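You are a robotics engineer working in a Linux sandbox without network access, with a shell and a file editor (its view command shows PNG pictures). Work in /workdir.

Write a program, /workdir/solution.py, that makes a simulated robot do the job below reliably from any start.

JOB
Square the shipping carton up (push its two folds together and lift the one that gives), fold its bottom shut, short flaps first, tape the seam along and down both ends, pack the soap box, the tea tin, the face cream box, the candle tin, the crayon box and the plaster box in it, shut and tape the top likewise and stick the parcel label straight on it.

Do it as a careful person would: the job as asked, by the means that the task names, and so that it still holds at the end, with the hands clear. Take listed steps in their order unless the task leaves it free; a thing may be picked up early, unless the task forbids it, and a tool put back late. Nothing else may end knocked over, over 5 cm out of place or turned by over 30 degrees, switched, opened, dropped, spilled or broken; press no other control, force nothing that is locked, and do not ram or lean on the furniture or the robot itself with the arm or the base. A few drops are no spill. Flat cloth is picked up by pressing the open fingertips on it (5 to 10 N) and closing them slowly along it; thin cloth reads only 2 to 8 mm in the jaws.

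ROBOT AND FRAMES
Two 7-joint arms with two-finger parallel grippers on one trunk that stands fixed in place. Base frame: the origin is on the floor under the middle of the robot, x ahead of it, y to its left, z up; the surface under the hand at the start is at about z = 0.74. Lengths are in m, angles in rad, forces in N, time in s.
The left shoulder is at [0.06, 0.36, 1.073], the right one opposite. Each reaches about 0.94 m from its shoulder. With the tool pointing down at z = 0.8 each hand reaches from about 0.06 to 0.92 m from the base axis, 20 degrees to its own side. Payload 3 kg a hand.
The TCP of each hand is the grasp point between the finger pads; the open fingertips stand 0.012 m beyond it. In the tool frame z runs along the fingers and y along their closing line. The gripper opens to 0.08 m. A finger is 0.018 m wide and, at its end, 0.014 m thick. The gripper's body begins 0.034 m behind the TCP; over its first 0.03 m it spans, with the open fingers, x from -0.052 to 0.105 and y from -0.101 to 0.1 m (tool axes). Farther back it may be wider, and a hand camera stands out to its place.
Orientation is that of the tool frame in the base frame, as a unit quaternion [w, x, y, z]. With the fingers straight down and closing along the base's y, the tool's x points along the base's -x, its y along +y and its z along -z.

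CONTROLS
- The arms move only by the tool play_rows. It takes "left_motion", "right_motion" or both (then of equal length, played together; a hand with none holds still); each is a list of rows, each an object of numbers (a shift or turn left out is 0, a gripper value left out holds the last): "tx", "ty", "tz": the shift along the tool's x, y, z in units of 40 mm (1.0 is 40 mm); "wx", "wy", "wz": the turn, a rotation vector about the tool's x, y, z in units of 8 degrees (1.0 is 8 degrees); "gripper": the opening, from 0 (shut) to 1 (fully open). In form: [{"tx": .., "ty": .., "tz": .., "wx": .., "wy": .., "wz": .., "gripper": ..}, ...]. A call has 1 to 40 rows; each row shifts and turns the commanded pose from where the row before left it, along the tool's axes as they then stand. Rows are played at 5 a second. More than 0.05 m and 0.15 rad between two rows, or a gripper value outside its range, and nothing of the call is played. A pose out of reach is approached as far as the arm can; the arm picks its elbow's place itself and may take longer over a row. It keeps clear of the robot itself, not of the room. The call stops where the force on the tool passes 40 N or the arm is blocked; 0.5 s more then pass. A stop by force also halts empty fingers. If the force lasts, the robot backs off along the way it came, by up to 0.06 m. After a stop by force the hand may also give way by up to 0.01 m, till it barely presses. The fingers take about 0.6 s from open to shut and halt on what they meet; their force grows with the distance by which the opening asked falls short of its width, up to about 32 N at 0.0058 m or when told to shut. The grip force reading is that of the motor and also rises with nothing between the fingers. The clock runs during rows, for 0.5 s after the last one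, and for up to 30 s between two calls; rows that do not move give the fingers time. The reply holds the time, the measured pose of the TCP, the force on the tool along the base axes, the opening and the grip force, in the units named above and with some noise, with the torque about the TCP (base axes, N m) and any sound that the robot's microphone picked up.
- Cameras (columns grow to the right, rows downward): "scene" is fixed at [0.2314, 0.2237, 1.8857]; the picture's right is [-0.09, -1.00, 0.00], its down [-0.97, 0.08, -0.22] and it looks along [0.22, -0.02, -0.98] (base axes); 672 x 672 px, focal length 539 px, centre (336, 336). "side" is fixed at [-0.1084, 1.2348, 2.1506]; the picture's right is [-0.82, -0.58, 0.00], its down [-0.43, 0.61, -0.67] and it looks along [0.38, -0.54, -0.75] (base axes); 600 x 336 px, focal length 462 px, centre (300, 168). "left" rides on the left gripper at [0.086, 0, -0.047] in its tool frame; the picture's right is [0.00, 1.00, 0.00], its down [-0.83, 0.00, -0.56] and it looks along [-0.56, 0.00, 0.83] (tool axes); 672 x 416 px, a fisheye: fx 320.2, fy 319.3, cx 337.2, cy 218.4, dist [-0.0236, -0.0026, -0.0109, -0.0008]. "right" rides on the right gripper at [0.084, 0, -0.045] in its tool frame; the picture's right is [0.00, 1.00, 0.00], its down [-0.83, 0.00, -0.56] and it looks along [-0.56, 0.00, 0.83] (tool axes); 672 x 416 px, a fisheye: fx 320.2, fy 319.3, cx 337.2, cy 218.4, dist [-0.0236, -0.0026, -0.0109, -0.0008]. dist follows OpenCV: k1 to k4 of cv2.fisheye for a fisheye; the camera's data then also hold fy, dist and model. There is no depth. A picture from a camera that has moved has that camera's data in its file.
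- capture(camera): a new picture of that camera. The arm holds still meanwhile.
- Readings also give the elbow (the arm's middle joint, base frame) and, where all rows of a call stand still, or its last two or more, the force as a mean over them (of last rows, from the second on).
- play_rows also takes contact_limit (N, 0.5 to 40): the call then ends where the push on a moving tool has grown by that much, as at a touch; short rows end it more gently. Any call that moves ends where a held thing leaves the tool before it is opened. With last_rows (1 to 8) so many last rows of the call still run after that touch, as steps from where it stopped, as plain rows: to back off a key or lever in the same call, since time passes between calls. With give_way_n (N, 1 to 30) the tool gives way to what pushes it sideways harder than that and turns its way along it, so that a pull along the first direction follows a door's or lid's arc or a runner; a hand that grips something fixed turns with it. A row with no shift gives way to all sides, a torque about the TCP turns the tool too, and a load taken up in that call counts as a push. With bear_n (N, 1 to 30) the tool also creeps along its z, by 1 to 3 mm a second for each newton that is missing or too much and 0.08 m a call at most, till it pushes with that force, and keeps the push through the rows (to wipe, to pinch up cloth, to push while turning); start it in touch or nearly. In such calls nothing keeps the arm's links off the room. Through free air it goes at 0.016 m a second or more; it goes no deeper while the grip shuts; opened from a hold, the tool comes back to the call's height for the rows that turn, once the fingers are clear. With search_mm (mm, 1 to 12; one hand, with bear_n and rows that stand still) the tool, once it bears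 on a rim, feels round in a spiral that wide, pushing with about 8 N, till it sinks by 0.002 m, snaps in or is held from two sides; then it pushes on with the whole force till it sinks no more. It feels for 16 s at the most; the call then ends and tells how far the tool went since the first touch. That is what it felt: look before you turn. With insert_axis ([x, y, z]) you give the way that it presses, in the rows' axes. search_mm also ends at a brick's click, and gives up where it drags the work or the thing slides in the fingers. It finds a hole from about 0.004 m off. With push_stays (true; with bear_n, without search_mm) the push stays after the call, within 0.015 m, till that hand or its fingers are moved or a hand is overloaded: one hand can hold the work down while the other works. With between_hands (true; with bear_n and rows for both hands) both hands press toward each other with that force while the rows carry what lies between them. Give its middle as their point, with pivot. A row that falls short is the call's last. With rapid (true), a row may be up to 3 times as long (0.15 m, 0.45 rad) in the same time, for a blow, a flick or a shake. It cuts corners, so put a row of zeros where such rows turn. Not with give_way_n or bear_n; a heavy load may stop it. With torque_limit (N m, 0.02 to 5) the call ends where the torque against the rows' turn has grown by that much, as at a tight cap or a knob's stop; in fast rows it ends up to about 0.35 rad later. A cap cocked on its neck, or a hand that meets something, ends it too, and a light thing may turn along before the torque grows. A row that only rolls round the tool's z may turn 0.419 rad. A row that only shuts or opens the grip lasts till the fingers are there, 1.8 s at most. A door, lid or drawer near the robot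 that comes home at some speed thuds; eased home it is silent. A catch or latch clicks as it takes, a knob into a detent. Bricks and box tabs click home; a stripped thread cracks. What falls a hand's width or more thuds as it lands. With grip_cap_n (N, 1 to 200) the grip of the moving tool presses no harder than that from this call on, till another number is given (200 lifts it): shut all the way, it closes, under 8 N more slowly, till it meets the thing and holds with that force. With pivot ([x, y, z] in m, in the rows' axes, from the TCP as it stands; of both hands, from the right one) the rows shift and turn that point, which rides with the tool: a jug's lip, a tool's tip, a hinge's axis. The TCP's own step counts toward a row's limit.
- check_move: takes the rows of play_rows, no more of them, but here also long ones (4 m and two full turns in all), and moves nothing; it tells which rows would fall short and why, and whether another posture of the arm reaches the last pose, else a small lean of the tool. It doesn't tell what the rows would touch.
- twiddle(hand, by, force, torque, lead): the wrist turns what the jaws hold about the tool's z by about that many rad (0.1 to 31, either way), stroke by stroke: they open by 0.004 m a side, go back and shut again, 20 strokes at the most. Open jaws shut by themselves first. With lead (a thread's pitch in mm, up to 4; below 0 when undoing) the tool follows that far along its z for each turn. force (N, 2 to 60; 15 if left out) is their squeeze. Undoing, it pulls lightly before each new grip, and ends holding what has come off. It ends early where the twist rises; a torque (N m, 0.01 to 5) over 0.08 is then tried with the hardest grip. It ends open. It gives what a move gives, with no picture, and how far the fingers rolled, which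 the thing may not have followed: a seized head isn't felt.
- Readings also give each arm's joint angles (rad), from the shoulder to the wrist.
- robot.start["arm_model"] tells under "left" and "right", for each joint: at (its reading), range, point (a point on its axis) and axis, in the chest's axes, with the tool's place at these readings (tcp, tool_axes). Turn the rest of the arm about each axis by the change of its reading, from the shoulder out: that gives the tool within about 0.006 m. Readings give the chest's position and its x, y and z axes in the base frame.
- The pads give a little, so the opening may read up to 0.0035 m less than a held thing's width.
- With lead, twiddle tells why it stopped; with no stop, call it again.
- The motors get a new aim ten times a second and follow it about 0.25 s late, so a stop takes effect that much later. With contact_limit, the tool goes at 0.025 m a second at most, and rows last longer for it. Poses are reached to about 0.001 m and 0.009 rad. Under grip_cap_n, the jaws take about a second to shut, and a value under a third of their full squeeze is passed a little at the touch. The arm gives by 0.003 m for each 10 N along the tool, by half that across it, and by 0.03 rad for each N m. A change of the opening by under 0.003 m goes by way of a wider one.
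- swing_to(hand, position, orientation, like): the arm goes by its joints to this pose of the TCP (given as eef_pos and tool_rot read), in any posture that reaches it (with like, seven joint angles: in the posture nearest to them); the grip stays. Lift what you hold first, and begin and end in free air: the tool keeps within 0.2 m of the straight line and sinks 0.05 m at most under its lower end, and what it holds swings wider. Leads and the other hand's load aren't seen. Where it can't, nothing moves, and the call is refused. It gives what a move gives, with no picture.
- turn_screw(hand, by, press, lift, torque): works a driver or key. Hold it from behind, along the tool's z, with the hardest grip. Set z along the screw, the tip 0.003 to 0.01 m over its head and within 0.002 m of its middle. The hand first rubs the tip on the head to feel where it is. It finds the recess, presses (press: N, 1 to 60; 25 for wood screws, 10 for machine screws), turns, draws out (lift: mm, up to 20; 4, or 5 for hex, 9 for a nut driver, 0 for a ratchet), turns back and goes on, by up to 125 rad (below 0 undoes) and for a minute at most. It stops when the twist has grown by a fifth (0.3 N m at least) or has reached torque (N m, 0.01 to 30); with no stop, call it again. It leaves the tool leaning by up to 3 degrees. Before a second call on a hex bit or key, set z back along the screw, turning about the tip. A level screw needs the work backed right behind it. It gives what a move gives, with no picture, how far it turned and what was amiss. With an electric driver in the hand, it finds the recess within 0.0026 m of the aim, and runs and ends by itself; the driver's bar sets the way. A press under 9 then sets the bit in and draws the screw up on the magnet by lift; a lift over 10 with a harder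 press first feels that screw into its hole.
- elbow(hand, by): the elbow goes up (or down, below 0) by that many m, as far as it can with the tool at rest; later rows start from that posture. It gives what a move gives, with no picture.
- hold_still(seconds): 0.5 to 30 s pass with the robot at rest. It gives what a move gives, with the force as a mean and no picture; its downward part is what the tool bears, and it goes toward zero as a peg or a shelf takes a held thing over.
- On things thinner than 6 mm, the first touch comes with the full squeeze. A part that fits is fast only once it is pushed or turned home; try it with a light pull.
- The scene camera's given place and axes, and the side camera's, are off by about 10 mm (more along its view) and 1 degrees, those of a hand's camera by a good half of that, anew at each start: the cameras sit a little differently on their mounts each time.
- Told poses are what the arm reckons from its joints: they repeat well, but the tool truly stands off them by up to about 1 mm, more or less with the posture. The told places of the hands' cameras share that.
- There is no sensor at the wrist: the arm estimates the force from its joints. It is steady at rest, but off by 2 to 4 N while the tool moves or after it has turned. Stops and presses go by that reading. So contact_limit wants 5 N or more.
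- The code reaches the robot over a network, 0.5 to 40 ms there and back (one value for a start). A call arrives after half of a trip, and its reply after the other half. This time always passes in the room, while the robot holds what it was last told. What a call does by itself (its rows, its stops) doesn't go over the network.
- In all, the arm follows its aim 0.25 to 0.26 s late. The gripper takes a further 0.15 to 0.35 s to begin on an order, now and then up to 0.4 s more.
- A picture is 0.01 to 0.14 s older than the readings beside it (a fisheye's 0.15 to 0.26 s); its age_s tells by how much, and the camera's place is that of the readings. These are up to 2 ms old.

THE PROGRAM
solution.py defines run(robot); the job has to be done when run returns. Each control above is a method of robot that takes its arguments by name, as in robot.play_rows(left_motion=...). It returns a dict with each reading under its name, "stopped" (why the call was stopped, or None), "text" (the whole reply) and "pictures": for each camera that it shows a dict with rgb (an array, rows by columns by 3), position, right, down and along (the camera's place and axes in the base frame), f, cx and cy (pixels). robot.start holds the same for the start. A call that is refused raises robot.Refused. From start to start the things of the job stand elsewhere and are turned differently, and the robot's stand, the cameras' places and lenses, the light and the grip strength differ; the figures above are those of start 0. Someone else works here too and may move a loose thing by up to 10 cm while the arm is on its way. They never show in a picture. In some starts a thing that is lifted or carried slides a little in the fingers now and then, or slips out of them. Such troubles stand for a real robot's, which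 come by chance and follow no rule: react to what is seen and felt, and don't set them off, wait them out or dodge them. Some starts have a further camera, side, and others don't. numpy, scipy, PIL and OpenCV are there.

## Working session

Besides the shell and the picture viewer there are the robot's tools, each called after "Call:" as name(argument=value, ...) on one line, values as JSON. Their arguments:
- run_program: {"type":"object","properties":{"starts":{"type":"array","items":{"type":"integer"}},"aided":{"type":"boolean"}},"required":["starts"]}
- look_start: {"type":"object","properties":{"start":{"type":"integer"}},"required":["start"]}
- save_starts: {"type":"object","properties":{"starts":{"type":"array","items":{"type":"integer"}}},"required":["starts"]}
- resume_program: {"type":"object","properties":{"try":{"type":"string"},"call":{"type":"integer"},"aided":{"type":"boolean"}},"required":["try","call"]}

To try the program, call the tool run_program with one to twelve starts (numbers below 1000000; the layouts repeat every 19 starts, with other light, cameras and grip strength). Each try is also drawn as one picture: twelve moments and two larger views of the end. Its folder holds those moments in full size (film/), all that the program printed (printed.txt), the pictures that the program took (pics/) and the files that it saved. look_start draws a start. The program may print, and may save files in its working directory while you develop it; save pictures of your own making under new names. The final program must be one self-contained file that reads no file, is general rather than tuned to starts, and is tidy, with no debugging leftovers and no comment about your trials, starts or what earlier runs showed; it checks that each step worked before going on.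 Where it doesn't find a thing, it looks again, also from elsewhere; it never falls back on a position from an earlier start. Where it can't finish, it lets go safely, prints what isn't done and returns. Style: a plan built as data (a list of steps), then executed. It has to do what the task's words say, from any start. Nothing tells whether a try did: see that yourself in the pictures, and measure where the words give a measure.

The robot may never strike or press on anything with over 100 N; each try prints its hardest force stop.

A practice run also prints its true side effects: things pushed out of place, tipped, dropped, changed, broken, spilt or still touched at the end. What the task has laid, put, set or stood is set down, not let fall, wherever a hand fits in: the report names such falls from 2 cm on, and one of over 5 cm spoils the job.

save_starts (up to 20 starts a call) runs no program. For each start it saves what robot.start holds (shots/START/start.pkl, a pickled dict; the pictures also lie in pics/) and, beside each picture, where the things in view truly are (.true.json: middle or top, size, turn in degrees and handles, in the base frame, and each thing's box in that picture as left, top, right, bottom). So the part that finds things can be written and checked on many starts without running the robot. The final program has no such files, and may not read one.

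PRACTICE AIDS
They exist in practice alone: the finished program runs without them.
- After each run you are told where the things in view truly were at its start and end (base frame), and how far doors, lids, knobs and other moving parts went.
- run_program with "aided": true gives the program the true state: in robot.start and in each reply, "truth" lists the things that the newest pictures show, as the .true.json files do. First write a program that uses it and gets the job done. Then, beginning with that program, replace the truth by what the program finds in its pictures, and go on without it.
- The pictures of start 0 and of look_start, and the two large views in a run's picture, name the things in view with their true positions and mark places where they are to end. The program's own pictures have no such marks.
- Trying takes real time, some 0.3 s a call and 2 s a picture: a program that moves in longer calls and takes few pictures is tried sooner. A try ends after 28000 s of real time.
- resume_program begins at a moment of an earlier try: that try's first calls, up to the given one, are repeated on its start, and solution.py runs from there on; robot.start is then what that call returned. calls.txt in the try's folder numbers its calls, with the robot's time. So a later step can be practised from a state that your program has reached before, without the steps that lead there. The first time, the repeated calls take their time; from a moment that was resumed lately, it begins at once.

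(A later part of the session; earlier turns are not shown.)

```bash
cd /workdir; dev/lg 082_start1007 10 11 | cut -c1-260; echo; dev/lg 082_start1007 30 31 | cut -c1-260; sed -n 1,80p src/a_base.py
```

```text
--- 082_start1007
== 10 start the tape on the bottom's far end (call 116,cpu 65,17:02)
WAY right .46 swings 1 [ .6 -.1 -.1 2.8 -0. .4 .4] [.2 .3 .4 1.7 .9 1.3 1.6]
 #117 play1 t=241.5 R(.391,-.185,.905) F(-2,1,-1) o21.9 M.1 | 
 #118 swin t=244.3 R(.559,.070,1.182) F(-1,2,0) o21.9 M-.4 | 
 #119 play1 t=245.8 R(.557,.069,1.142) F(0,3,0) o21.9 M-.1 | 
 #120 swin t=246.5 R(.557,.069,1.142) F(0,3,0) o21.9 M-.1 | 
ANCHOR right .00 margin .53
 #121 play10 t=249.1 R(.556,.076,1.088) F(-1,2,1) o21.9 M-.3 | 
 #122 play1 t=249.8 R(.554,.081,1.088) F(1,0,-1) o21.9 M-.4 | 
 #123 play10 t=252.3 R(.639,.233,1.018) F(-1,0,-0) o21.9 M-.4 | 
 #124 play28 t=258.4 R(.514,.195,1.141) F(0,-2,-2) o21.9 M-.1 | bluet@r=39,-0,-15,17,-13 heard: rip,rip 
== 11 tape the bottom's seam and near end (call 124,cpu 72,17:03)
 #125 play1 t=259.1 R(.514,.195,1.142) F(-0,-2,-2) o21.9 M-.2 | 
 #126 play1 t=259.8 R(.514,.195,1.142) F(0,0,-4) o21.9 M.1 | 
 #127 play2 t=260.7 R(.513,.194,1.136) F(-2,1,-4) o21.9 M.0 | 
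 #128 play2 t=261.6 R(.514,.195,1.135) F(1,-0,3) o21.9 M.2 d(1,1,2) | heard: rip 
 #129 play3 t=262.8 R(.498,.190,1.135) F(2,0,7) o21.9 M.0 d(1,1,3) | heard: rip 
 #130 play5 t=264.2 R(.498,.189,1.101) F(2,2,1) o21.9 M.6 | heard: rip 
 #131 play2 t=265.2 L(.320,.127,.963) F(-2,-1,-1) o60.0 | 
WAY left .09 swings 0
 #132 play16 t=271.1 L(.356,.206,.975) F(2,-2,-0) o80.0 | C=352,222,876,-163,90 
 #133 play2 t=272.0 L(.356,.205,.948) F(2,-2,0) o80.0 | 
 #134 play1 t=272.7 L(.356,.205,.948) F(-0,0,0) o80.0 | 
 #135 play2 t=273.6 L(.356,.205,.944) F(-1,0,3) o80.0 | 
 #136 play2 t=274.5 L(.356,.205,.944) F(-4,0,16) o80.0 d(1,-0,4) | 
 #137 play1 t=275.2 L(.356,.205,.944) F(-6,-1,22) o80.0 d(1,-0,6) | 
 #138 play18 t=280.1 R(.138,.079,1.095) F(0,2,-5) o21.9 M.5 | heard: rip,rip 
 #139 play15 t=283.6 R(.108,.070,1.011) F(-9,2,-4) o24.8 M1.5 d(-3,1,1) | C=354,222,876,-162,90 bluet@r=39,6,-14,9,-15 heard: rip 
 #140 play8 t=285.7 R(.166,.087,1.059) F(-8,0,-6) o25.0 M1.3 d(-2,0,-1) | heard: snap 
 #141 play5 t=287.3 R(.175,.090,1.161) F(0,2,-6) o22.1 M.4 | bluet@r=38,1,-14,17,-14 
 #142 play3 t=288.5 L(.353,.219,.957) F(0,0,-0) o80.0 d(16,-44,-68) | 

--- 082_start1007
== 30 start the tape on the top's far end (call 422,cpu 120,17:18)
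WAY right .56 swings 1 [ .1 -.1 .4 2.8 .1 .4 .4] [ .6 .3 -.1 1.8 1.1 1.2 1.4]
 #423 play1 t=728.0 R(.392,-.187,.905) F(3,-3,1) o.0 | 
 #424 swin t=728.9 R(.394,-.185,.907) F(2,-2,-3) o.0 | ftf=89 STOP stopped (right hand): the held thing left the tool; the commanded pose is now the measured one
 #425 play1 t=729.5 L(.324,.130,.857) F(-0,2,23) o59.8 d(2,-1,5) | ftf=90 
TROUBLE start_tape:2213>reach:514
Trouble in the step 'start the tape on the top's far end': stopped (right hand): the held thing left the tool; the commanded pose is now the measured one
 #427 play1 t=730.7 R(.392,-.186,.906) F(1,-2,-2) o13.9 | 
 #428 play11 t=733.4 R(.392,-.186,1.070) F(0,0,-0) o13.9 d(-2,-1,0) | 
== 30 start the tape on the top's far end (call 543,cpu 168,17:26)
WAY right .49 swings 0
 #544 play12 t=928.7 R(.554,.053,1.060) F(0,2,-2) o21.9 M-.1 | 
 #545 swin t=929.4 R(.554,.053,1.060) F(0,2,-2) o21.9 M-.1 | 
ANCHOR right .00 margin .69
 #546 play10 t=931.9 R(.553,.059,1.004) F(-0,-0,-3) o21.9 M-.2 | 
 #547 play1 t=932.6 R(.551,.066,1.005) F(0,-1,-1) o21.9 M-.2 | 
 #548 play10 t=935.1 R(.650,.208,.937) F(1,1,-2) o21.9 M-.3 | 
 #549 play28 t=941.2 R(.522,.182,1.059) F(-2,1,-1) o21.9 M-.2 | heard: rip,rip,rip 
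== 31 tape the top's seam and near end (call 549,cpu 175,17:28)
 #550 play1 t=941.9 R(.522,.182,1.058) F(-2,1,-1) o21.9 M-.2 | 
 #551 play1 t=942.6 R(.522,.182,1.058) F(-0,0,-4) o21.9 M.1 | 
 #552 play2 t=943.5 R(.523,.182,1.052) F(1,0,-4) o21.9 M.1 | 
 #553 play2 t=944.4 R(.523,.182,1.052) F(0,0,1) o21.9 M.1 d(0,0,2) | 
 #554 play1 t=945.1 R(.523,.183,1.052) F(0,0,5) o21.9 M.3 d(0,1,3) | bluet@r=39,0,-15,18,-16 
 #555 play3 t=946.3 R(.505,.178,1.052) F(3,-1,5) o21.9 M.3 d(0,0,3) | heard: rip 
 #556 play5 t=947.8 R(.506,.178,1.017) F(1,-1,1) o21.9 M.6 | heard: rip 
 #557 play2 t=948.7 L(.319,.127,.881) F(-0,1,-0) o60.1 d(0,-0,-2) | 
 #558 play12 t=951.6 L(.365,.208,.891) F(1,0,-0) o80.0 | 
 #559 play2 t=952.5 L(.365,.208,.865) F(1,-1,1) o80.0 | 
 #560 play1 t=953.2 L(.365,.208,.865) F(-1,-1,0) o80.0 | 
 #561 play2 t=954.1 L(.365,.209,.860) F(1,0,2) o80.0 | 
 #562 play2 t=955.0 L(.365,.209,.859) F(-6,-2,22) o80.0 d(-0,1,3) | 
 #563 play17 t=959.7 R(.138,.103,1.012) F(-0,1,-4) o21.9 M.5 | heard: rip,rip 
 #564 play15 t=963.2 R(.105,.097,.927) F(-10,-2,-5) o24.8 M1.7 d(-4,0,-0) | bluet@r=40,7,-15,8,-16 heard: rip,snap,rip 
 #565 play8 t=965.3 R(.166,.108,.976) F(-6,-0,-9) o25.0 M1.7 d(-3,-0,-1) | heard: snap 
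 #566 play5 t=966.9 R(.175,.111,1.077) F(1,0,-5) o22.1 M.5 | bluet@r=39,1,-16,17,-14 
 #567 play3 t=968.0 L(.353,.267,.941) F(0,-0,0) o80.0 | C=363,225,792,12,90 
"""Sets up a flat shipping carton, tapes its bottom, packs it, tapes its top and labels it.

The file has four parts: geometry, motion (Arm, Rig), sight (View, Eyes) and the job, whose
steps are listed in PLAN at the end.  Poses are 4 x 4 matrices in the base frame, lengths are
in metres, and angles are in degrees except for joint angles.
"""
import itertools
import math
from collections import Counter, namedtuple
from contextlib import suppress

import cv2
import numpy as np
from scipy.ndimage import maximum_filter1d
from scipy.optimize import least_squares
from scipy.spatial.transform import Rotation

# ---------------------------------------------------------------------------- geometry

X, Y, Z = np.eye(3)
HANDS = ("left", "right")
inv, norm = np.linalg.inv, np.linalg.norm


class Trouble(Exception):
    """A step did not come out as it should."""


class FellShort(Trouble):
    """An arm did not get to its aim."""


def vec(*values):
    return np.array(values, float)


def unit(v):
    return v / norm(v, axis=-1, keepdims=True)


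def sin(angle):
    return np.sin(np.radians(angle))


def cos(angle):
    return np.cos(np.radians(angle))


def pose(position=(0, 0, 0), rotation=np.eye(3)):
    matrix = np.eye(4)
    matrix[:3, :3], matrix[:3, 3] = rotation, position
    return matrix


def shift(x=0.0, y=0.0, z=0.0):
    return pose((x, y, z))


def lifted(frame, by):
    return shift(z=by) @ frame


def turn(axis, angle):
    return pose(rotation=cv2.Rodrigues(axis * math.radians(angle))[0])


def level(x, y, z, yaw):
    """An upright frame, turned about the vertical."""
    return shift(x, y, z) @ turn(Z, yaw)


def axes(z, x):
    """The frame with this z axis whose x axis lies nearest to x."""
    z = unit(z)
    x = unit(x - z * (x @ z))
    return pose(rotation=np.column_stack([x, np.cross(z, x), z]))


def yaw_of(frame):
    return math.degrees(math.atan2(frame[1, 0], frame[0, 0]))
```

```bash
cd /workdir; cat dev/tapes.py; python3 dev/tapes.py 082 | tail -30
```

```text
import re,glob,sys,math
for f in sorted(sum((glob.glob(f'/workdir/runs/{a}*/log.txt') for a in sys.argv[1:]),[])):
    err=None; g=''; rows=[]; C=None; step=0
    for l in open(f):
        m=re.match(r'== (\d+) (.*)',l)
        if m: step=m[2]
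        m=re.search(r'bluet@r=(\S+)',l)
        if m: g=m[1]
        m=re.search(r' C=(-?\d+),(-?\d+),\d+,(-?\d+)',l)
        if m: x,y,a=map(int,m.groups()); C=(x+87*math.sin(math.radians(a)),y-87*math.cos(math.radians(a)),(a+90)%180-90)
        if l.startswith('CARTON') and 'see that' in step:
            m=re.search(r'err \[\s*(\S+)\s+(\S+)\]',l); err=m and (int(float(m[1])),int(float(m[2]))); rows=[]
        m=re.search(r'play(\d+) t=\S+ R\((\S+?),(\S+?),(\S+?)\) F\((.*?)\) o(\S+) M(\S+)',l)
        if m and C and ('start the' in step and m[1] in('10',) and float(m[2])*1000-C[0]>200 or 'seam and' in step and m[1]=='15'):
            a=math.radians(C[2]); rel=(float(m[2])*1000-C[0])*math.cos(a)+(float(m[3])*1000-C[1])*math.sin(a)
            rows.append(f'{rel:.0f} z{m[4][2:]} o{m[6]} g{g.rsplit(",",3)[0]},{g.split(",")[3]}')
        if l.startswith('TAPE'):
            t=l.split()[-3:]; print(f[14:-8].replace('_start',':'),err,' | '.join(rows[-2:]),t[0][3:],t[2][:12])
082:1007 (-1, 0) 277 z018 o21.9 g42,-0,17 | -281 z011 o24.8 g39,6,9 1488888899999 997888888767
082:1007 (0, -1) 279 z937 o21.9 g42,-1,17 | -278 z927 o24.8 g40,7,8 2122222333344 999789878887
082:1009 (1, -2) 279 z019 o21.8 g41,-0,18 | -277 z012 o26.0 g36,7,5 0024444444444 888877878774
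082:1009 (1, -3) 281 z936 o21.8 g39,0,17 | -277 z928 o26.2 g35,8,4 6654444444455 779779877899
082:1010 (0, -2) 277 z019 o22.0 g38,0,17 | -284 z013 o25.9 g33,5,5 0013333333444 088787777778
082:1010 (1, -2) 280 z938 o22.0 g40,-0,17 | -277 z928 o26.3 g35,7,3 3333333334444 988888777888
082:1011 (-1, 0) 275 z018 o21.8 g40,-0,17 | -286 z011 o24.2 g39,4,9 0124334334444 099888888888
082:1012 (-1, 0) 277 z019 o22.0 g39,-0,18 | -280 z012 o25.9 g35,6,5 0355420000000 998998888876
082:1012 (0, 1) 278 z019 o22.0 g38,-1,17 | -280 z012 o25.9 g34,7,4 0233344444444 998778868675
082:1012 (0, 0) 279 z936 o22.0 g38,-0,18 | -278 z929 o26.3 g33,7,3 4445410000000 000000004888
082:1012 (1, 0) 280 z938 o22.0 g39,0,17 | -277 z929 o26.3 g34,7,4 4444444444444 988700006887
082:1013 (-2, -1) 274 z019 o21.9 g42,0,17 | -286 z011 o24.0 g41,5,10 0255555666678 588888888986
082:1013 (0, -3) 281 z935 o21.9 g41,1,17 | -280 z926 o24.3 g40,5,9 1111121222222 298888888999
082:68 (-1, -3) 278 z018 o22.0 g41,0,17 | -283 z010 o24.5 g38,6,8 1333333334444 877787788761
082:68 (1, -4) 280 z936 o22.0 g42,-0,17 | -277 z926 o25.0 g41,7,9 4433333344444 898888777888
```

```bash
cd /workdir; cat dev/res; cat dev/exe.py; cat dev/wrap.py; ls -t dev | head -12; cat runs/081_start1010/log.txt | head -30
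```

```text
#!/bin/bash
# res "run:first:last run:first:last ..." [extra parts] -> solution.py for resume_program
cd /workdir; spec=$1; shift
python3 - <<P
import pickle, zlib, base64, glob
all = []
for s in "$spec".split():
    d, k, last = s.split(':'); d = d.replace('_', '_start') if 'start' not in d else d
    e = pickle.load(open(f'runs/{d}/states.pkl', 'rb'))[int(k)]; all.append((*e, int(last))); print(d, 'call', e[1])
open('/tmp/resume.py', 'w').write(f"RESUME = {base64.b64encode(zlib.compress(pickle.dumps(all)))!r}\n")
P
./build dev/wrap.py dev/aid.py dev/exe.py /tmp/resume.py "$@"

def state_of(job):
    d = {k: tuple(v) if isinstance(v, Carton) else v for k, v in vars(job).items() if k not in ('rig', 'eyes', 'put_down', 'otherwise')}
    d['items'] = {n: i.place for n, i in job.items.items()}
    return dict(job=d, aim=job.rig.aim, load=job.rig.load, joints={h: job.rig.joints(h) for h in HANDS}, opening={h: job.rig.opening(h) for h in HANDS}, room={n: [(b.frame, b.half, isinstance(b, Drum)) for b in bs] for n, bs in job.rig.room.items()}, eyes={k: v for k, v in vars(job.eyes).items() if k in ('mounts', 'wood')}, ang=ANG)
def restore(job, s):
    vars(job).update(s['job']); job.tries = Counter(); job.items = {i.name: i._replace(place=job.items[i.name]) for i in ITEMS if i.name in job.items}; job.carton = job.carton and Carton(*job.carton); job.rig.aim, job.rig.load = s['aim'], s['load']
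    job.rig.room = {n: [(Drum if d else Box)(f, -h, h) for f, h, d in bs] for n, bs in s['room'].items()}; vars(job.eyes).update(s['eyes']); ANG.update(s['ang'])
    if len(job.rig.load['right']): job.put_down['right'] = job.lower_gun if not job.rig.room['gun'] else lambda: 0
def run(robot):
    global SPY, JOB
    SPY = Spy(robot); JOB = job = Job(SPY); states = {}; first = 0
    if 'RESUME' in globals():
        first, SPY.n, s, globals()['LAST'] = min(pickle.loads(zlib.decompress(base64.b64decode(RESUME))), key=lambda e: sum(norm(pickle.loads(e[2])['joints'][h] - job.rig.joints(h)) for h in HANDS)); restore(job, pickle.loads(s))
    def wrapped(k, step):
        def action(job, *a):
            global STEP; STEP = k
            states.setdefault(k, (k, SPY.n, pickle.dumps(state_of(job)))); pickle.dump(states, open('states.pkl', 'wb'))
            print(f'== {k} {step.title} (call {SPY.n}, cpu {time.process_time():.0f}, {time.strftime("%H:%M")})')
            try: step.action(job, *a)
            except (Trouble, robot.Refused) as e:
                where = '>'.join(f'{f.name}:{f.lineno}' for f in traceback.extract_tb(e.__traceback__)[1:3]); print('TROUBLE', where); builtins.print(f'trouble {k} #{SPY.n} {where} {str(e)[:70]}')
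                SPY.capture(camera='scene'); raise
        return step._replace(action=action)
    try: left = execute(job, [wrapped(*ks) for ks in enumerate(PLAN)][:globals().get('LAST', 99) + 1], first)
    except Exception: print(traceback.format_exc()); builtins.print('CRASH', traceback.format_exc()[-300:]); return
    builtins.print('flaws', job.flaws, 'left', len(left))


# ============================================================ dev only
import builtins, pickle, time, traceback, base64, zlib
np.set_printoptions(suppress=True, linewidth=200, precision=4)
def print(*a, **k):
    with open('log.txt', 'a') as f: builtins.print(*a, file=f, **k)
def xyyaw(f): return f"({f[0,3]:.3f},{f[1,3]:.3f},{yaw_of(f):.0f})"
class Spy:
    """logs every call"""
    def __init__(self, robot, n=0):
        self._r, self.start, self.Refused = robot, robot.start, robot.Refused
        self.truth = {e['name']: e for e in robot.start.get('truth') or []}; self.last = robot.start; self.n = n; self.shots = 0; self.was = {}; self.known = {}
    def state(self, r):
        T = {n.replace('shipping carton', 'C'): e for n, e in self.truth.items()}; new = {}
        for n, e in sorted(T.items()):
            if 'now' in e and n not in ('C back wall', 'C right wall'): new[''.join(w[0] for w in n.split()[1:])] = (vec(e['now']), 1.5)
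        if 'C' in T: new['C'] = (vec(*vec(*T['C']['centre']) * 1000, T['C']['yaw'], T['C']['tilt']), 1.5)
        for n, e in T.items():
            if n[0] != 'C' and 'centre' in e:
                p = vec(*e.get('handles', [e['centre']])[0]); held = False
                for h in HANDS:
                    w, x, y, z = r[h + '_tool_rot']; R = Rotation.from_quat([x, y, z, w]).inv(); d = R.apply(p - r[h + '_eef_pos'])
                    if norm(d) < .075 and r[h + '_gripper_force'] > 12: new[n[:6] + '@' + h[0]] = (np.r_[d * 1000, R.apply(vec(*e['centre']) - r[h + '_eef_pos'])[1:] * 1000 if 'gun' in n else []], 2.5); held = True
                if not held: new[n[:6]] = (vec(*p * 1000, e['yaw'], e['tilt']), 2.5)
        out = []
        for k, (v, tol) in new.items():
            if k not in self.was and '@' not in k and k != 'C': self.was[k] = v
            elif k not in self.was or np.abs(self.was[k] - v).max() > tol: self.was[k] = v; out.append(k.replace(' ', '') + '=' + ','.join(f'{x:.0f}' for x in v))
        return ' '.join(out)
    def off(self, r, h):
        if not globals().get('JOB'): return ''
        d = (r[h + '_eef_pos'] - JOB.rig.aim[h][:3, 3]) * 1000
        return ' d(%.0f,%.0f,%.0f)' % tuple(d) if norm(d) > 2 else ''
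    def __getattr__(self, name):
        def call(**kw):
            r = getattr(self._r, name)(**kw); self.n += 1
            if r.get('truth'): self.truth = {e['name']: e for e in r['truth']}
            self.known.update(self.truth)
            if name == 'capture': self.shots += 1; return r
            self.last = r
            hs = [h for h in HANDS if h + '_motion' in kw or kw.get('hand') == h] or HANDS
            rows = max([len(v) for k, v in kw.items() if k.endswith('_motion')] or [0])
            f = lambda v, n: ','.join(f'{x:.{n}f}' for x in v)
            print(f"  #{self.n} {name[:4]}{rows or ''} t={r['t']:.1f}", *[f"{h[0].upper()}({f(r[h + '_eef_pos'], 3)}) F({f(r[h + '_force'], 0)}) o{r[h + '_opening'] * 1000:.1f}{' M%.1f' % r[h + '_torque'][1] if .02 < r[h + '_opening'] < .029 else ''}{self.off(r, h) if name != 'swing_to' else ''}" for h in hs], '|', self.state(r),
                  *[l for l in r['text'].split('\n') if l.startswith('heard')], ('STOP ' + r['stopped'][:110]) if r['stopped'] else '')
            return r
        return call
def room_from(table, tray, leaflet, gun, label):
    return {"table": [Box(table, (0, 0.6, -0.1), (0.8, -TABLE_WIDTH, 0))], **furniture(table), "tray": tray_boxes(tray), "leaflet": leaflet_boxes(leaflet), "gun": gun_boxes(gun), "feeder": feeder_boxes(label)}
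sounds.py
tapes.py
aid.py
wrap.py
mkstate.py
x_free.py
exe.py
dry.py
sum
found.pkl
x_drop.py
data.py
== 30 start the tape on the top's far end (call 442, cpu 0, 16:40)
  #443 hold t=720.6 L(0.504,0.044,0.857) F(-5,5,16) o60.5 d(-1,5,5) R(0.843,0.005,0.939) F(-4,-5,-10) o22.0 M0.1 d(-0,-4,5) | C=576,117,792,-8,90 bluet@r=39,0,-14,17,-11 
  #444 play3 t=721.9 R(0.853,0.004,1.040) F(-4,-7,-10) o22.0 M0.1 d(-1,-4,6) |  
  #445 hold t=722.9 L(0.504,0.044,0.857) F(-5,5,16) o60.5 d(-1,5,5) R(0.853,0.004,1.040) F(-3,-7,-10) o22.0 M0.1 d(-1,-4,6) |  
  #446 play5 t=724.9 R(0.713,0.023,1.094) F(-4,-7,-11) o22.0 M0.2 d(-1,-3,5) |  
  #447 hold t=725.9 L(0.504,0.043,0.857) F(-5,4,16) o60.5 d(-0,5,5) R(0.713,0.023,1.094) F(-4,-7,-11) o22.0 M0.3 d(-1,-3,5) |  
  #448 play1 t=726.6 R(0.713,0.022,1.092) F(-4,-8,-10) o22.0 M0.3 d(-1,-4,6) |  
  #449 play2 t=727.5 R(0.713,0.023,1.089) F(-3,-7,-10) o22.0 M0.2 d(-1,-3,6) |  
  #450 play1 t=728.3 R(0.713,0.023,1.088) F(-0,0,-4) o22.0 M0.1 d(-1,-3,5) |  
  #451 play1 t=729.1 R(0.714,0.023,1.087) F(-0,0,-5) o22.0 M-0.1 d(-0,-3,5) |  
  #452 play2 t=730.1 R(0.714,0.023,1.083) F(0,0,-3) o22.0 M0.2 d(-0,-3,5) |  
  #453 play1 t=730.9 R(0.713,0.023,1.094) F(0,1,-5) o22.0 M0.2 d(-1,-3,5) |  
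  #454 swin t=731.7 R(0.714,0.026,1.088) F(-0,1,-3) o22.0 M0.2 |  
  #455 hold t=732.7 L(0.504,0.043,0.857) F(-4,4,16) o60.5 d(-0,5,5) R(0.714,0.026,1.088) F(-0,2,-3) o22.0 M0.2 |  
  #456 play1 t=733.4 R(0.715,0.025,1.059) F(-0,-2,-4) o22.0 M0.2 |  
  #457 play1 t=734.1 R(0.714,0.026,1.058) F(-1,-0,-4) o22.0 M0.1 |  
  #458 play1 t=734.9 R(0.714,0.025,1.057) F(0,1,-3) o22.0 M0.1 |  
  #459 play1 t=735.6 R(0.714,0.026,1.056) F(2,1,-4) o22.0 M0.1 |  
  #460 play1 t=736.3 R(0.714,0.026,1.055) F(-0,1,-3) o22.0 M0.1 |  
  #461 play1 t=737.0 R(0.713,0.026,1.053) F(0,-0,-4) o22.0 M0.1 |  
  #462 play1 t=737.8 R(0.714,0.026,1.053) F(-0,0,-4) o22.0 M-0.0 |  
  #463 play1 t=738.5 R(0.714,0.026,1.052) F(1,-0,-3) o22.0 M0.1 |  
  #464 play1 t=739.2 R(0.714,0.026,1.052) F(0,0,1) o22.0 M0.2 |  heard: rip 
  #465 play1 t=739.9 R(0.714,0.026,1.052) F(1,-1,4) o22.0 M0.1 d(0,1,2) |  
  #466 play1 t=740.7 R(0.715,0.026,1.052) F(0,0,6) o22.0 M0.3 d(1,1,3) |  
```

```bash
cd /workdir; sed -n 250,508p src/b_arm.py
```

```text
    def halt(self, hands):
        """These hands stay where they got to.  A lost load also stops the other one, which takes up its aim again."""
        idle = {hand: [self.aim[hand]] for hand in HANDS
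                if hand not in hands and "left the tool" in (self.reply["stopped"] or "")}
        self.aim.update({hand: self.tool(hand) for hand in (*hands, *idle)})
        if idle:
            self.play(idle)

    def go(self, left=None, right=None, speed=TOP_SPEED, spin=TOP_SPIN, jaws=None, **options):
        """Moves straight from pose to pose; two hands keep in step."""
        paths = by_hand(left, right)
        poses = {hand: [self.aim[hand]] for hand in paths}
        for k in range(max(map(len, paths.values()))):
            legs = {hand: (poses[hand][-1], path[min(k, len(path) - 1)]) for hand, path in paths.items()}
            count = max(row_count(a, b, speed, spin) for a, b in legs.values())
            for hand, (a, b) in legs.items():
                poses[hand] += [between(a, b, (n + 1) / count) for n in range(count)]
        return self.play({hand: path[1:] for hand, path in poses.items()}, jaws, **options)

    def rise(self, *hands, by=0.06, **options):
        self.go(**{hand: shift(z=by) @ self.aim[hand] for hand in hands}, **options)

    def retreat(self, **paths):
        """Backs off along a path, as far as the arm can follow it."""
        with suppress(FellShort):
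            self.go(**paths)

    def bear(self, hand, onto, force):
        """Lowers the hand onto a level face, till it presses with about this force."""
        self.go(**{hand: lifted(onto, 0.004)}, speed=0.08)
        self.rise(hand, by=0, contact_limit=JOLT)  # a call that watches for a touch clears the reading's drift
        wanted = self.force(hand)[2] + force
        self.go(**{hand: lifted(onto, -0.002)}, speed=0.015, contact_limit=JOLT)
        for _ in range(5):
            missing = wanted - self.force(hand)[2]
            if missing > 2:
                self.rise(hand, by=-min(GIVE * missing, 0.004), speed=0.012, contact_limit=JOLT)

    def reach(self, left=None, right=None, jaws=None):
        """Brings the hands through free air to where their paths begin, in postures that suit the paths."""
        paths = by_hand(left, right)

        def off(by):
            return [hand for hand, path in paths.items() if apart(self.tool(hand), path[0])[0] > by]

        for slack in (0.0025, 0.006, 0.006):
            with suppress(FellShort):
                self.travel(self.ways(paths), jaws)
            for _ in range(2):
                if off(0.006):
                    self.wait()
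            if not off(slack):
                return
            for hand in off(slack):
                self.anchor(hand)
        raise FellShort("an arm does not get to its work")

    def anchor(self, hand):
        """Aims where the hand is.  Rows only shift the robot's own aim; a swing on the spot sets it as well."""
        posture, = self.joints(hand)
        free = apart(self.tool(hand), self.aim[hand])[0] < 0.01 and self.arms[hand].margin(posture) > 0.03
        self.aim[hand] = self.tool(hand)
        if free:
            self.swing_to(hand, self.aim[hand], posture)

    def ways(self, paths):
        """A way for each hand; the first is planned anew if it leaves the second no room."""
        ways = {}
        for hand in [*paths, *paths][:2 * len(paths) - 1]:
            if hand not in ways or ways[other(hand)].strain > 0.1:
                work = ways[other(hand)].work if ways else None if len(paths) == 2 else self.joints(other(hand))
                ways[hand] = self.way(hand, paths[hand], len(paths) == 1, work)
        for hand, way in ways.items():
            if way.strain > self.most_strain:
                self.most_strain = min(self.most_strain + 0.2, 1)
                raise Trouble(f"the {hand} arm finds no clear way")
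        return ways

    def travel(self, ways, jaws):
        """Both hands go together if they keep clear of each other so, else one after the other."""
        groups = [tuple(ways)]
        if len(ways) == 2:
            one, two = (self.body(hand, ways[hand].trail) for hand in HANDS)
            together = spacing(*in_step(one, two))
            if together.min() < min(0.03, *together[[0, -1]]) - 0.005 or any(way.swings for way in ways.values()):
                left_first = min(spacing(one, two[0]).min(), spacing(one[-1], two).min())
                right_first = min(spacing(one[0], two).min(), spacing(one, two[-1]).min())
                groups = [("left",), ("right",)][::1 if left_first > right_first else -1]
                if max(left_first, right_first) < min(0.005, *together[[0, -1]]) - 0.002:
                    for hand, in groups:
                        self.travel(self.ways({hand: ways[hand].path}), jaws)
                    return
        for group in groups:
            if any(ways[hand].before for hand in group):
                self.play({hand: ways[hand].before for hand in group}, jaws)
            for hand in group:
                for posture in ways[hand].swings:
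                    self.swing(hand, posture)
                if ways[hand].after:
                    self.play({hand: ways[hand].after}, jaws)

    def swing_to(self, hand, tool, posture):
        """False if the swing is refused."""
        x, y, z, w = Rotation.from_matrix(tool[:3, :3]).as_quat().tolist()
        try:
            self.note(self.robot.swing_to(hand=hand, position=tool[:3, 3].tolist(), orientation=[w, x, y, z],
                                          like=posture.tolist()))
        except self.robot.Refused:
            return False
        self.aim[hand], stop = tool, self.reply["stopped"]
        if stop:
            self.halt([hand])
            raise Trouble(stop)
        return True

    def swing(self, hand, posture, splits=2):
        """Goes to a posture by the joints; in parts, and at last by rows, where a swing is refused.

        A swing that bulges far is split as well, since the robot would take another way than the one foreseen.
        """
        tools = self.arms[hand].frames(np.linspace(self.joints(hand)[0], posture, 7))[:, 7]
        track = tools[:, :3, 3]
        chord = np.linspace(track[0], track[-1], len(track))
        slim = norm(track - chord, axis=1).max() < 0.14 and chord[:, 2].min() - track[:, 2].min() < 0.03
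        if (slim or not splits) and self.swing_to(hand, tools[-1], posture):
            return
        if splits:
            self.swing(hand, (self.joints(hand)[0] + posture) / 2, splits - 1)
            self.swing(hand, posture, splits - 1)
        else:
            self.go(**{hand: tools[1:]})

    def strain(self, hand, trail, miss):
        """For each of n trails: 0 if it is followed well clear of the joints' ends and of the room."""
        arm = self.arms[hand]
        links = arm.balls(trail.reshape(-1, 7))[:, Arm.AT_SHOULDER:]
        room, carton = (clearance(links, boxes).reshape(trail.shape[:2]).min(0)
                        for boxes in (self.boxes(but=("carton",)), self.room.get("carton") or self.room["table"]))
        return (50 * np.maximum(miss - 0.002, 0) + np.maximum(0.1 - arm.margin(trail).min(0), 0)
                + 10 * np.maximum(0.02 - room, 0) + 8 * np.clip(0.015 - carton, 0, 0.03))

    def effort(self, hand, path):
        """The least strain with which the arm can follow a path."""
        arm = self.arms[hand]
        ends = arm.postures(path[0])
        if not len(ends):
            return np.inf
        return self.strain(hand, *arm.follow(ends[::len(ends) // 20 + 1], steps(path[0], path))).min()

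    def easiest(self, hand, paths, costs=None):
        """Of several paths, which may have costs of their own, the one that suits the arm best."""
        costs = np.add(costs or 0, [apart(self.aim[hand], path[0])[1] / 3000 for path in paths])
        least, best = np.inf, 0
        for k in np.argsort(costs):
            if costs[k] < least:
                least, best = min((least, best), (costs[k] + self.effort(hand, paths[k]), k))
        if least == np.inf:
            raise Trouble(f"the {hand} arm does not reach")
        return paths[best]

    def crowding(self, hand, trail, alone, every=1, room=0.025):
        """0 for each trail that keeps as clear of the room, and of an arm that stays, as its ends allow."""
        balls = self.body(hand, trail.reshape(-1, 7)).reshape(*trail.shape[:-1], -1, 4)
        links = len(self.arms[hand].shape)
        parts = [clearances(balls[..., part, :][..., ::every, :], self.boxes())
                 for part in (slice(Arm.AT_SHOULDER, links), slice(links, None))]
        if alone:
            parts.append(spacing(balls[..., ::2 * every - 1, :], self.body(other(hand))[0, ::2 * every - 1])[..., None])

        def shortfall(gaps):
            ends = gaps[[0, -1]].min(0)
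            wanted = np.minimum(ends, np.clip(ends.min(-1, keepdims=True), 0.003, room))
            return np.maximum(wanted - 0.003 - gaps.min(0), 0).max(-1)

        return 10 * sum(map(shortfall, parts))

    def jostling(self, hand, work, other_work):
        """0 if, at work, each arm's links keep clear of the other arm and its hand."""
        if other_work is None:
            return 0
        one, two = in_step(self.body(hand, work), self.body(other(hand), other_work))
        links = len(self.arms[hand].shape)
        gap = spacing(one[:, :links], two).min()
        if len(other_work) > 1:
            gap = min(gap, spacing(one, two[:, :links]).min())
        return min(10 * max(0.02 - gap, 0), 0.4)

    def way(self, hand, path, alone, other_work):
        """The plainest way to the path's beginning that leaves the arm fit for the path."""
        marks = np.cumsum([len(steps(a, [b])) for a, b in zip([path[0], *path], path)])
        best, rows = Way(np.inf), steps(path[0], path)
        for enough, ways in ((0.03, self.ways_by_rows), (0.08, self.ways_by_swings)):
            for batch in ways(hand, rows, alone):
                for way in batch:
                    if way.strain < best.strain - 0.01:
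                        work = way.work[marks - 1]
                        strain = (way.strain + self.crowding(hand, way.trail, alone)
                                  + self.jostling(hand, work, other_work))
                        if strain < best.strain - 0.01:
                            best = way._replace(strain=strain, work=work, path=path)
                if best.strain < enough:
                    return best
            if best.strain < 0.08:
                return best
        if best.work is None:
            raise Trouble(f"the {hand} arm does not reach")
        return best

    def ways_by_rows(self, hand, work, alone):
        start = self.aim[hand]
        for route in self.routes(start, work[0]):
            rows = steps(start, route)
            gaps = clearance(np.array([placed(row, self.carried(hand)) for row in [start, *rows]]), self.boxes())
            if gaps.min() > min(0.025, *gaps[[0, -1]]) - 0.03:
                trail, miss = self.arms[hand].follow(self.joints(hand), [start] + rows + work)
                there = trail[:len(rows) + 1, 0]
                strain = self.strain(hand, trail[len(rows) // 3:], miss)[0] + max(abs(there[-1, 2]) - 1.2, 0)
                yield [Way(strain, rows, [], [], there, trail[len(there):, 0])]

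    def ways_by_swings(self, hand, work, alone):
        """Straight swings first, then those by way of an easy posture, then by way of scattered ones."""
        arm, start, now = self.arms[hand], self.aim[hand], self.joints(hand)
        scatter = np.random.default_rng(0)
        for lift, tidy, spread in (*itertools.product((0.04, 0.1, 0.17), (0, 0.6), [0]), (0, 0.3, 0),
                                   (0.06, 0.4, 0.5), (0.14, 0.4, 0.6)):
            up, down = steps(start, [lifted(start, lift)]), steps(lifted(work[0], lift), work[:1])
            ends = arm.postures(lifted(work[0], lift))
            rising, miss = arm.follow(now, up)
            if not len(ends) or lift and miss[0] > 0.004:
                continue
            ends = ends[::len(ends) // 50 + 1]
            trail, miss = arm.follow(ends, down + work)
            strains = (self.strain(hand, trail, miss) + 0.02 + (tidy + spread) / 40
                       + 0.02 * np.abs(trail[..., 2]).max(0) + 0.004 * norm(ends - now, axis=1))
            chosen = np.repeat(np.argsort(strains)[:24], 8 if spread else 1)
            middles = (rising[-1] + ends[chosen]) / 2 + scatter.normal(0, spread, (len(chosen), 7))
            middles[:, 1:6] += tidy * (Arm.EASY - middles[:, 1:6])
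            middles = np.clip(middles, arm.low + 0.03, arm.high - 0.03)
            swings = np.concatenate([np.linspace(rising[-1], middles, 9), np.linspace(middles, ends[chosen], 9)[1:]])
            strains = np.maximum(strains[chosen], self.strain(hand, swings[3:], 0) + 0.03)
            wide = self.crowding(hand, swings, alone, every=2, room=0.06)
            yield [Way(strains[k] + wide[k] / 10, up, [middles[k], ends[chosen[k]]][not tidy:], down,
                       np.concatenate([now, rising[:, 0], swings[:, k], trail[:len(down), chosen[k]]]),
                       trail[len(down):, chosen[k]]) for k in np.argsort(strains + wide)[:24]]

    @staticmethod
    def routes(start, goal):
        """Straight, then ever higher, then drawn in toward the robot; turning either way round."""
        spin = Rotation.from_matrix(goal[:3, :3] @ start[:3, :3].T).as_rotvec(True)[2]
        rounds = [0, -math.copysign(360, spin)][:1 + (abs(spin) > 50)]
        top = max(start[2, 3], goal[2, 3])
        for rise, draw in ((None, 0), (0, 0), (0.07, 0), (0.14, 0), (0.04, 0.12), (0.22, 0)):
            a, b = (end if rise is None else shift(z=top + rise - end[2, 3]) @ end for end in (start, goal))
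            for extra in rounds:
                middle = [between(a, b, share) for share in (1 / 3, 2 / 3)]
                middle = [pose(m[:3, 3] - draw * X, turn(Z, extra * (k + 1) / 3)[:3, :3] @ m[:3, :3])
                          for k, m in enumerate(middle) if extra or draw]
                route = [start, a, *middle, b, goal]
                yield [to for at, to in zip(route, route[1:]) if not np.allclose(at, to)] or [goal]
```

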